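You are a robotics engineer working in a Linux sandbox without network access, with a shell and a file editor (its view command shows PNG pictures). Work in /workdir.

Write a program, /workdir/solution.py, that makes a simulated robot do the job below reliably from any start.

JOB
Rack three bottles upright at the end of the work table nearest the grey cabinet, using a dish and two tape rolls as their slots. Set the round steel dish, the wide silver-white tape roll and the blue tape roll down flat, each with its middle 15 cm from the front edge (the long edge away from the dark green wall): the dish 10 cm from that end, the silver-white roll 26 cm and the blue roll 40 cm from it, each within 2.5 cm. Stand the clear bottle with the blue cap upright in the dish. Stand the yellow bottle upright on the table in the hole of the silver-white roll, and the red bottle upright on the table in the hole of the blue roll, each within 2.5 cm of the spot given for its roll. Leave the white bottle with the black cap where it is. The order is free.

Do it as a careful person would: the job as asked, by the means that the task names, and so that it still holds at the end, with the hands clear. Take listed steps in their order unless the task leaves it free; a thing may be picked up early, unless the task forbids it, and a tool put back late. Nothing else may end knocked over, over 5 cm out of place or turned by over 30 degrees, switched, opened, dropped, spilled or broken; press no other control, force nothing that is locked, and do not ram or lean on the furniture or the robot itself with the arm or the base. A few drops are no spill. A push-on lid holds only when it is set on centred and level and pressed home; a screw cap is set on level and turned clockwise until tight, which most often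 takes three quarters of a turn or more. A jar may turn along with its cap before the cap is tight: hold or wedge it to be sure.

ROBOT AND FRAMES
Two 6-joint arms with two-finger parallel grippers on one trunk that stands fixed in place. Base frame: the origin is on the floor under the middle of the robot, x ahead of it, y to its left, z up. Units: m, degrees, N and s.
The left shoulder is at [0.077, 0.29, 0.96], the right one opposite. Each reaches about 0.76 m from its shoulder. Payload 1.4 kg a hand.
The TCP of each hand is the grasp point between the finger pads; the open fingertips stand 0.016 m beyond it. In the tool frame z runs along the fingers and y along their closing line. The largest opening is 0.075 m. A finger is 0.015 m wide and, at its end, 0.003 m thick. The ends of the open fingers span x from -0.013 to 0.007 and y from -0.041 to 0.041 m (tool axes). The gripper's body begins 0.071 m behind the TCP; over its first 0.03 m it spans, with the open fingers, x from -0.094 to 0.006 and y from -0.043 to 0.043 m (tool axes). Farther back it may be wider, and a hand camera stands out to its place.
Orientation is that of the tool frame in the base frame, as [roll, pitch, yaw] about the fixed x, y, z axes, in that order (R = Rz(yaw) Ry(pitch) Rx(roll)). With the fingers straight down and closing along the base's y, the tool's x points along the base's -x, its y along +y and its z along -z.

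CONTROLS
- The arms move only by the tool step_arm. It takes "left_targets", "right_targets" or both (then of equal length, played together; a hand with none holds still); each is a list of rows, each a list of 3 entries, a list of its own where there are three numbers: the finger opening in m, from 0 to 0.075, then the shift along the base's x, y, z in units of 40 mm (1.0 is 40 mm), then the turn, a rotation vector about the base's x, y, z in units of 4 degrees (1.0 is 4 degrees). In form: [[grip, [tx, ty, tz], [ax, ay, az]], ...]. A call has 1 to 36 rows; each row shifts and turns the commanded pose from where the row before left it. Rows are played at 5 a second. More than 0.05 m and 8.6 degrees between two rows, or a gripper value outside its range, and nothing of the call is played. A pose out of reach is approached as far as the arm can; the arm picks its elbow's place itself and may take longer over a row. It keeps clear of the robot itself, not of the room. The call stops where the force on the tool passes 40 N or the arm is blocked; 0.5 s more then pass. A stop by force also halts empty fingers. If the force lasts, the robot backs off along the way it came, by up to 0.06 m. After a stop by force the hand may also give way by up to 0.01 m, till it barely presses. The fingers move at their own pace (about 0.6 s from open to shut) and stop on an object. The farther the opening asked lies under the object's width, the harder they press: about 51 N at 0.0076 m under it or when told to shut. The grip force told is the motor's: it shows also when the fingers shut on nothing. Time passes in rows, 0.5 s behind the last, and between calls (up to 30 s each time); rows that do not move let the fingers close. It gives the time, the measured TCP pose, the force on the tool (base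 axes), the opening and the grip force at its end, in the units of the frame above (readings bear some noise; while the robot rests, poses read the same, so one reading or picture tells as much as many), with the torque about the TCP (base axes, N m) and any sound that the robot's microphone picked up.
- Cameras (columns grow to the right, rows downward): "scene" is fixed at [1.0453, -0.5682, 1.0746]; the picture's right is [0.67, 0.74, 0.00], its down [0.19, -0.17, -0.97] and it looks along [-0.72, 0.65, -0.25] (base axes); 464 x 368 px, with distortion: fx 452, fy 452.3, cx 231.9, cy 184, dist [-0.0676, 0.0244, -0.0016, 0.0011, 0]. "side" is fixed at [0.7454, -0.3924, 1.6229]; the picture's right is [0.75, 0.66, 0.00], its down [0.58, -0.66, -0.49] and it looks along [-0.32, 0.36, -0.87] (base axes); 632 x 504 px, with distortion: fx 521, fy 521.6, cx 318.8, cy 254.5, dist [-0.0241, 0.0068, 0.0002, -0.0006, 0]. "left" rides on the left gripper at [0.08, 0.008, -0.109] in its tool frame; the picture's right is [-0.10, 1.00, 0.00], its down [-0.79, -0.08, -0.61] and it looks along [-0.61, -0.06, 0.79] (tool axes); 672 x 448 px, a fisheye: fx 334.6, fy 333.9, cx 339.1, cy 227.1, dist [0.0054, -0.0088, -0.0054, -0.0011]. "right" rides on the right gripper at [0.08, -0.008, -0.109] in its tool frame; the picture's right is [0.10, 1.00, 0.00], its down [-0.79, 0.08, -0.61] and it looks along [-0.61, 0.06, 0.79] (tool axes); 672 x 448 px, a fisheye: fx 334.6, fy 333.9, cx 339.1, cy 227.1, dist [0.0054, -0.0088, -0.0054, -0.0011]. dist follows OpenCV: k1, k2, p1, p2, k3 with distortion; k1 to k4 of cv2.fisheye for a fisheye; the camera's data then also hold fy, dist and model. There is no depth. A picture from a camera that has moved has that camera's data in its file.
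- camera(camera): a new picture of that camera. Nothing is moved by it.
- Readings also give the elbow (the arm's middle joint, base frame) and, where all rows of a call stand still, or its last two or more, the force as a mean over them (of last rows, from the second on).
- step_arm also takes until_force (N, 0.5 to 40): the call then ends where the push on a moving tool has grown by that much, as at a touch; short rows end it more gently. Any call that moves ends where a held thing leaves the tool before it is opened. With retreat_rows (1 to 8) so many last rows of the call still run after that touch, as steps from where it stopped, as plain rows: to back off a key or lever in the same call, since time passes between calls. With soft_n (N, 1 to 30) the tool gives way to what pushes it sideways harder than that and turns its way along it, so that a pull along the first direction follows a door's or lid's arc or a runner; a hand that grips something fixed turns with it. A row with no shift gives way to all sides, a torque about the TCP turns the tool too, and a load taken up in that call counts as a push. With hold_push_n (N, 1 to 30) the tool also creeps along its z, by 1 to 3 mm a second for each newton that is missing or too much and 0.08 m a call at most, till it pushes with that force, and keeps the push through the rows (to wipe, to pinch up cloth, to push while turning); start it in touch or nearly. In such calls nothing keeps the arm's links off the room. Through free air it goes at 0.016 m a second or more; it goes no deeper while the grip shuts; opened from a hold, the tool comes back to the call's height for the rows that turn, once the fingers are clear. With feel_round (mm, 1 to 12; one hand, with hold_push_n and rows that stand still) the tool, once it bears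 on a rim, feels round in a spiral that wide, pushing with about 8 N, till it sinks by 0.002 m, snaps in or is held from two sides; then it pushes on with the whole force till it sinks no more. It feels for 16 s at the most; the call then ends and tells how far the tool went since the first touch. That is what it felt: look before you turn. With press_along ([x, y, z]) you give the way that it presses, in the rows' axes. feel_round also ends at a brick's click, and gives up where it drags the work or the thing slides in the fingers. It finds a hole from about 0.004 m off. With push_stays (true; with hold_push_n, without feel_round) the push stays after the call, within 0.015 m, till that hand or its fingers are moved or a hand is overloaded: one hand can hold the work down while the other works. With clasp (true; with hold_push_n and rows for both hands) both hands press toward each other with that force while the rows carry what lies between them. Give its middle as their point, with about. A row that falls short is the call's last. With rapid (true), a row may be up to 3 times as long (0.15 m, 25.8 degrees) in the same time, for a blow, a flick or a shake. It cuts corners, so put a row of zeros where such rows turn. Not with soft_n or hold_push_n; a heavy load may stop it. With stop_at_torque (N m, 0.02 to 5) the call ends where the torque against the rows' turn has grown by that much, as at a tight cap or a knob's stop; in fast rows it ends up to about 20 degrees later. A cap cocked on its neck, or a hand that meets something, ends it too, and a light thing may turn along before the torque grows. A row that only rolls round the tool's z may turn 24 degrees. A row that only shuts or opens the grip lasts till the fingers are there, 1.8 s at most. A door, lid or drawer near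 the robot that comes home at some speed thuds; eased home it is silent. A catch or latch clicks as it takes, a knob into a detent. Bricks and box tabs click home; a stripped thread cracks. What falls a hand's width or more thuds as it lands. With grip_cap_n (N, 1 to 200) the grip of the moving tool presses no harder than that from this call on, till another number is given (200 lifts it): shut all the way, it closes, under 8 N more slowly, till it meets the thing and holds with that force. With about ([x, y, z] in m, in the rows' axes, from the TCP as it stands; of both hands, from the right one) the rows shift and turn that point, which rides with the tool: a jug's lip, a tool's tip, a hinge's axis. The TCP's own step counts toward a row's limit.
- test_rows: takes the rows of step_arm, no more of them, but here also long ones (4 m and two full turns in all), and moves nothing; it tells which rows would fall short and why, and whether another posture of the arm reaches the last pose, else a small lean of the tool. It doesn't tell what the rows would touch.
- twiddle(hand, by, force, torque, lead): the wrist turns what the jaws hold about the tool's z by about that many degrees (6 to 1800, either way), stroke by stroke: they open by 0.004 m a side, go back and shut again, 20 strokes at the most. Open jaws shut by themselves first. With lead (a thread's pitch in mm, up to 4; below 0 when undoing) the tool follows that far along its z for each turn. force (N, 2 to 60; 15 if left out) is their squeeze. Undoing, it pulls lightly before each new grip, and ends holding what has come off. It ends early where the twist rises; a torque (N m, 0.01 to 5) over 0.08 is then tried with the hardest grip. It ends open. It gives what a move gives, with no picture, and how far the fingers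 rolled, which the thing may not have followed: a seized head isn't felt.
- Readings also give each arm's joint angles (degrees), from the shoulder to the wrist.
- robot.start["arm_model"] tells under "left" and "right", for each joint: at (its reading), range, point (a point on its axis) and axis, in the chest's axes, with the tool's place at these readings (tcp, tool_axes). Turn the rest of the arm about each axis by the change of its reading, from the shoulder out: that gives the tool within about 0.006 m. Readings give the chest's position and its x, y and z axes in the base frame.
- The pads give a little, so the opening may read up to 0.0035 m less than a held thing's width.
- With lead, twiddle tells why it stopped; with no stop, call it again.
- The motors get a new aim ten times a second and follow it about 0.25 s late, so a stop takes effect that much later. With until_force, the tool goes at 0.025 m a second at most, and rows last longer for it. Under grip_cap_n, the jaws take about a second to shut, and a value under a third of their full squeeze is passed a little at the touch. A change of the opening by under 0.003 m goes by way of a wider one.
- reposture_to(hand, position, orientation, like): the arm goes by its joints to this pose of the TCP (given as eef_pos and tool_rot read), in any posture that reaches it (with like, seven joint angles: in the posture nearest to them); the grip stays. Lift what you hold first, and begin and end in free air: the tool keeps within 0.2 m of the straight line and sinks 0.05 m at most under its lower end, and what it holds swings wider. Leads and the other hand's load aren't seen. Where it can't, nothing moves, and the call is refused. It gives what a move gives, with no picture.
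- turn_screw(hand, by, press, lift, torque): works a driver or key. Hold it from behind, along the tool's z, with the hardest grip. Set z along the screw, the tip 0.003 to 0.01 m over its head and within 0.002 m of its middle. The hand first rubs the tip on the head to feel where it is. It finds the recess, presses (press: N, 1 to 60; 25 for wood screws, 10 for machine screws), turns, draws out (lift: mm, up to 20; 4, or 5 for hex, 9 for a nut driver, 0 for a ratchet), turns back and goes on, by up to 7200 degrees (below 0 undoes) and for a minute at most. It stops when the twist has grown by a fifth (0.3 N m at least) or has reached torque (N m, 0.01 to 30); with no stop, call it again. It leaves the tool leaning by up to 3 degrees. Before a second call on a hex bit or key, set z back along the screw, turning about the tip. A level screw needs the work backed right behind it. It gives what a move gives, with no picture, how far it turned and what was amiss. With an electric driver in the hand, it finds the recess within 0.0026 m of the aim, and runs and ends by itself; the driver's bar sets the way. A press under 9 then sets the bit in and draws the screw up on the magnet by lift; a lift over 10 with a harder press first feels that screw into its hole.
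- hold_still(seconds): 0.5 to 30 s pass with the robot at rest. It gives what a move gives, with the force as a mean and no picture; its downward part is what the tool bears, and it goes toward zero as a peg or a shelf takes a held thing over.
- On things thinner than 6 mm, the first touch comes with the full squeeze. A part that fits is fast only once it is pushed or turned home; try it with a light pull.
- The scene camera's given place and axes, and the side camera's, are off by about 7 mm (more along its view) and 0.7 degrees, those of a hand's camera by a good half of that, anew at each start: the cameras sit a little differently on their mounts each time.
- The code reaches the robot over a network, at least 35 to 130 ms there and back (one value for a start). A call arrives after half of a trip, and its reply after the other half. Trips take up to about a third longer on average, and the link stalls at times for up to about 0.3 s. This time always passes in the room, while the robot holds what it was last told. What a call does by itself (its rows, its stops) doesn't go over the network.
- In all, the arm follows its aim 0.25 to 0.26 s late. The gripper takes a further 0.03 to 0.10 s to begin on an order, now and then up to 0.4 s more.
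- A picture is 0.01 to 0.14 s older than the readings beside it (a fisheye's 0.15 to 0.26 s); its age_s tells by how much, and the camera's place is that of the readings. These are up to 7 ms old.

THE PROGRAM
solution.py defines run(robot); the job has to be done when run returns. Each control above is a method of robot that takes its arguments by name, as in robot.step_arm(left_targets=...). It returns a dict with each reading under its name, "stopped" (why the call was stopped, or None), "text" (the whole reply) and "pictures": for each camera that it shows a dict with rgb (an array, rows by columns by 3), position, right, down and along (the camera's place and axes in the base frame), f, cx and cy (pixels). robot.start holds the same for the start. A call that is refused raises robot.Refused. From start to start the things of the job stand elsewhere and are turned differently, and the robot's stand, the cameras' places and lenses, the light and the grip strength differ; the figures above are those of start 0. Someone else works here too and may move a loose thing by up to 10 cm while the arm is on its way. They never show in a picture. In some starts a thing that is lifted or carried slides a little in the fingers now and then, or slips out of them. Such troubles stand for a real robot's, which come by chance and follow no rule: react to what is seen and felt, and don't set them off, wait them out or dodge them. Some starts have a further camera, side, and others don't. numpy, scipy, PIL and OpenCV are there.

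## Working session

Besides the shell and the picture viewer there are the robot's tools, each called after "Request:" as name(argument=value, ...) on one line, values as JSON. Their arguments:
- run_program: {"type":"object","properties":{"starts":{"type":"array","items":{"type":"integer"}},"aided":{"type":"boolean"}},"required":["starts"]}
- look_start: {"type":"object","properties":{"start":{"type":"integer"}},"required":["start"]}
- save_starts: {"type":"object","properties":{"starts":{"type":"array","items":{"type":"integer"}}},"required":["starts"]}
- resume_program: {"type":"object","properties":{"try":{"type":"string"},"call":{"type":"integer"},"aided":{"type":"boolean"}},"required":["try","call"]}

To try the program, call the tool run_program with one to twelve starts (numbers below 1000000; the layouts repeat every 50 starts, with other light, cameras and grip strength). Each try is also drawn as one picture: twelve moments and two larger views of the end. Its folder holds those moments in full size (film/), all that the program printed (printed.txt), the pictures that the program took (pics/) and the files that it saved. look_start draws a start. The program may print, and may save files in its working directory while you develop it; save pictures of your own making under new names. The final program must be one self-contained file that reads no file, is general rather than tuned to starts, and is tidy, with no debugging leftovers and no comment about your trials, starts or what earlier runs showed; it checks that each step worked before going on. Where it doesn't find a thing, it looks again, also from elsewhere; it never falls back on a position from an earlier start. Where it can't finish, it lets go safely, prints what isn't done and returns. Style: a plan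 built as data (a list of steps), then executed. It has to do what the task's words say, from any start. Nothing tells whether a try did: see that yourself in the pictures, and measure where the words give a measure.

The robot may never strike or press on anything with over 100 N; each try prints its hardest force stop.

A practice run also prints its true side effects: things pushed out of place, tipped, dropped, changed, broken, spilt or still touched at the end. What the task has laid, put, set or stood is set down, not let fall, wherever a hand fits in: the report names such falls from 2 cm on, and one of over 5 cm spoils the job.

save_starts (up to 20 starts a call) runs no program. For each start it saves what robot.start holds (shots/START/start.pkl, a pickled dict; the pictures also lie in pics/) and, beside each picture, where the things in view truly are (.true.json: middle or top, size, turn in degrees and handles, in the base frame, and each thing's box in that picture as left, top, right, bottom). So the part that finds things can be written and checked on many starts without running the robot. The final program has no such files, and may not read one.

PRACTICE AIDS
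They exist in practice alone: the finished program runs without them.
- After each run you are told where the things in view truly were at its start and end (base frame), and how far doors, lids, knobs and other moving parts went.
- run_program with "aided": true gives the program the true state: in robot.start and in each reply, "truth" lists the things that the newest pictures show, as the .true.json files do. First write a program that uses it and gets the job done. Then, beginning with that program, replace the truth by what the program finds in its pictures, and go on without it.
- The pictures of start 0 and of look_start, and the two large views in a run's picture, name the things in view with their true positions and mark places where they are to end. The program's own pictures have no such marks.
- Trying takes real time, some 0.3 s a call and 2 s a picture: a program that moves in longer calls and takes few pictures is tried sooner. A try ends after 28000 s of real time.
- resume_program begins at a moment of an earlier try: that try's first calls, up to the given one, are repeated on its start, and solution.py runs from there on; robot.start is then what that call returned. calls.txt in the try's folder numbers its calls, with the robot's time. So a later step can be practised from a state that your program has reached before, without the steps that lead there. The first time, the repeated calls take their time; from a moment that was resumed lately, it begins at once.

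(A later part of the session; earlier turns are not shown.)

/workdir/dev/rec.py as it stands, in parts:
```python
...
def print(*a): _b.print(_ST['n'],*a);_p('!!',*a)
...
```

```bash
cd /workdir; python3 - <<'E'
import numpy as np,glob
from PIL import Image,ImageDraw
R={46:((.83,-.425),[(.484,.329),(.485,.329),(.484,.173),(.485,.173),(.482,.029),(.485,.028)]),
47:((.78,-.425),[(.435,.327),(.433,.327),(.431,.172),(.432,.171),(.431,.031),(.432,.032)]),
48:((.83,-.425),[(.485,.326),(.486,.327),(.483,.173),(.484,.174),(.482,.031),(.483,.034)]),
49:((.78,-.425),[(.433,.326),(.43,.328),(.43,.17),(.431,.171),(.433,.03),(.434,.031)])}
for s,(c,P) in R.items():
    print(s,[round(np.hypot(p[0]-c[0]+.35,p[1]-c[1]-.855+v)*1e3) for p,v in zip(P,(.1,.1,.26,.26,.4,.4))])
D=sorted(glob.glob('runs/02[12]_*'))
M=Image.new('RGB',(5*300,3*238))
for i,d in enumerate(D):
    im=Image.open(sorted(glob.glob(d+'/film/*.png'))[-1]).convert('RGB').resize((300,238));ImageDraw.Draw(im).text((4,4),d[-7:],fill='yellow');M.paste(im,(i%5*300,i//5*238))
M.save('/tmp/ends.png')
N=['031_scene','032_left','037_scene','038_side','117_scene','118_right','124_scene','125_side']
M=Image.new('RGB',(4*380,2*290))
for i,n in enumerate(N):
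    im=Image.open('runs/021_start44/pics/%s.png'%n).convert('RGB').resize((380,290));ImageDraw.Draw(im).text((4,4),n,fill='yellow');M.paste(im,(i%4*380,i//4*290))
M.save('/tmp/slips.png')
E
cmp solution.py runs/022_start49/solution.py && echo same; grep -n '#' solution.py | cut -c1-150
```

```text
46 [4, 5, 5, 6, 2, 5]
47 [6, 4, 2, 2, 1, 3]
48 [6, 7, 4, 6, 2, 5]
49 [5, 2, 0, 1, 3, 4]
same
37:# ---------------------------------------------------------------- geometry
119:# ---------------------------------------------------------------- what the things look like
223:# Edges of the table in its own frame: origin at the corner, x across it, y off the cabinet end.
228:# A finger in the tool frame, y counted from its pad: the edges that its camera sees, and its hull.
258:# ---------------------------------------------------------------- arms
264:    FRICTION = np.array([0.2, 0.6, 0.4, 0.25, 0.3, 0.25]) * DEG    # how far a moving joint trails its aim
276:        # Restate the chain pointing ahead, with the three wrist axes square to each other.
283:        self.low[2] = self.solve(frame(FINGERS_DOWN, 2 * X))[2]    # the stretched elbow
284:        self.bias, self.trim = np.zeros(6), np.eye(4)    # the tool truly is at trim @ tool(joints + bias)
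285:        self.lag = np.zeros(6)                           # aims less the readings
363:# ---------------------------------------------------------------- pictures
484:# ---------------------------------------------------------------- where everything is
486:Sighting = namedtuple("Sighting", "share match")    # part of the outline in view; how well it fits
514:        self.strayed = set()       # things that got lost and so may no longer stand upright
515:        self.calibrated = set()    # hand cameras whose seat on the mount is known
516:        self.oriented = set()      # cameras of which a picture has been fitted
527:    # -- state
641:    # -- what a picture should show
703:    # -- fitting
796:    # -- finding
990:# ---------------------------------------------------------------- grasps
992:# A hold, in the thing's frame: distance from its axis, height of the grasp point, height at which the
993:# tapering pads are centred, lean of the wall, opening before, width held, cost, and pitches of the tool.
998:FROM_THE_SIDE = (-90, -70, -55, 55, 70, 85, 100, 115)    # for a bottle that has fallen over
1070:# ---------------------------------------------------------------- the plan
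1072:# A spot: distances from the table's front edge and from its end, and the room that a toppled thing takes besides.
1247:# ---------------------------------------------------------------- ways through the air
1251:BERTH = 0.03    # room to keep from all things on the way
1324:# ---------------------------------------------------------------- doing
1333:        self.bare_support = 0.0    # the upward force read by an empty hand that has come down in free air
1338:    # -- moving
1438:    # -- looking
1473:    # -- one step
```

View /tmp/ends.png

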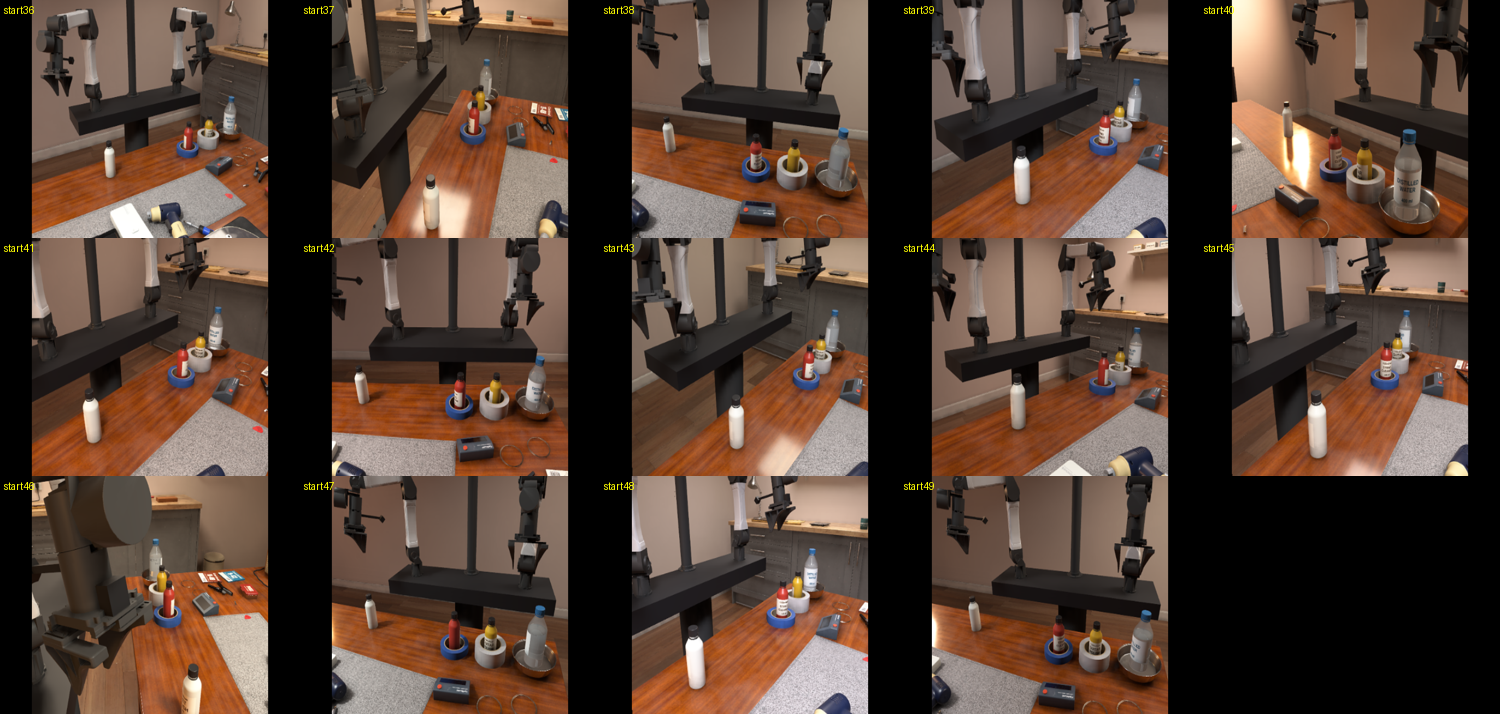

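View /tmp/slips.png

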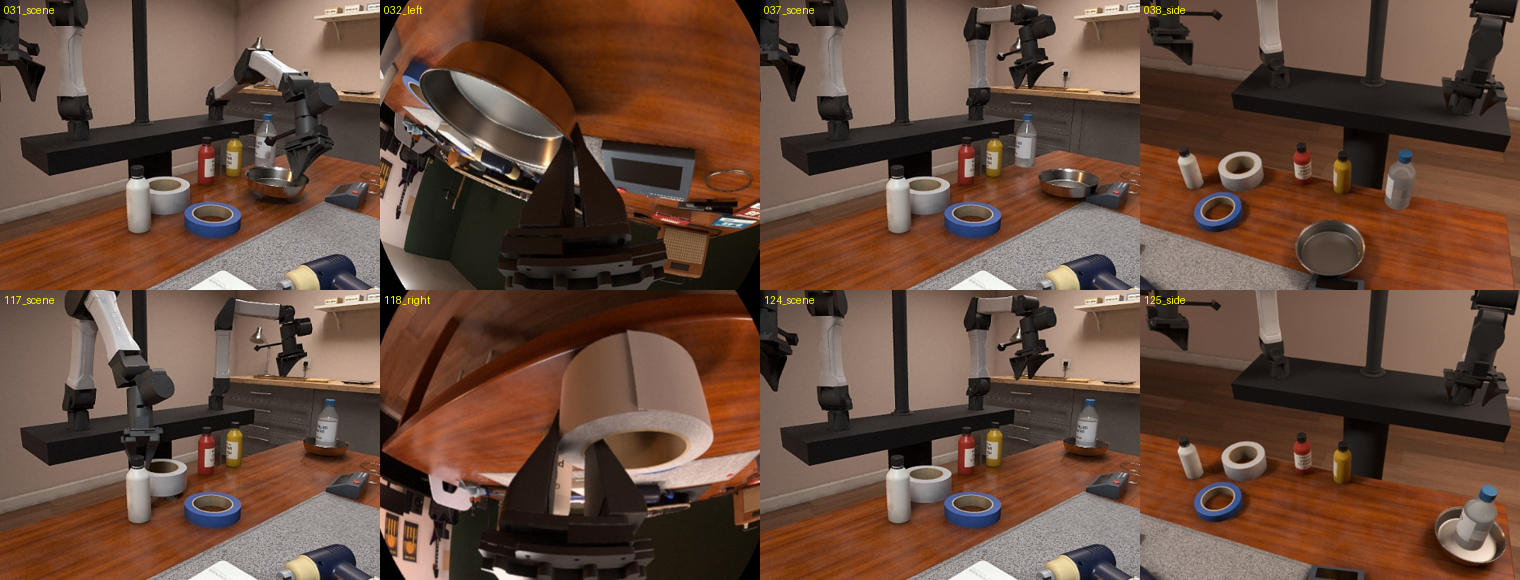

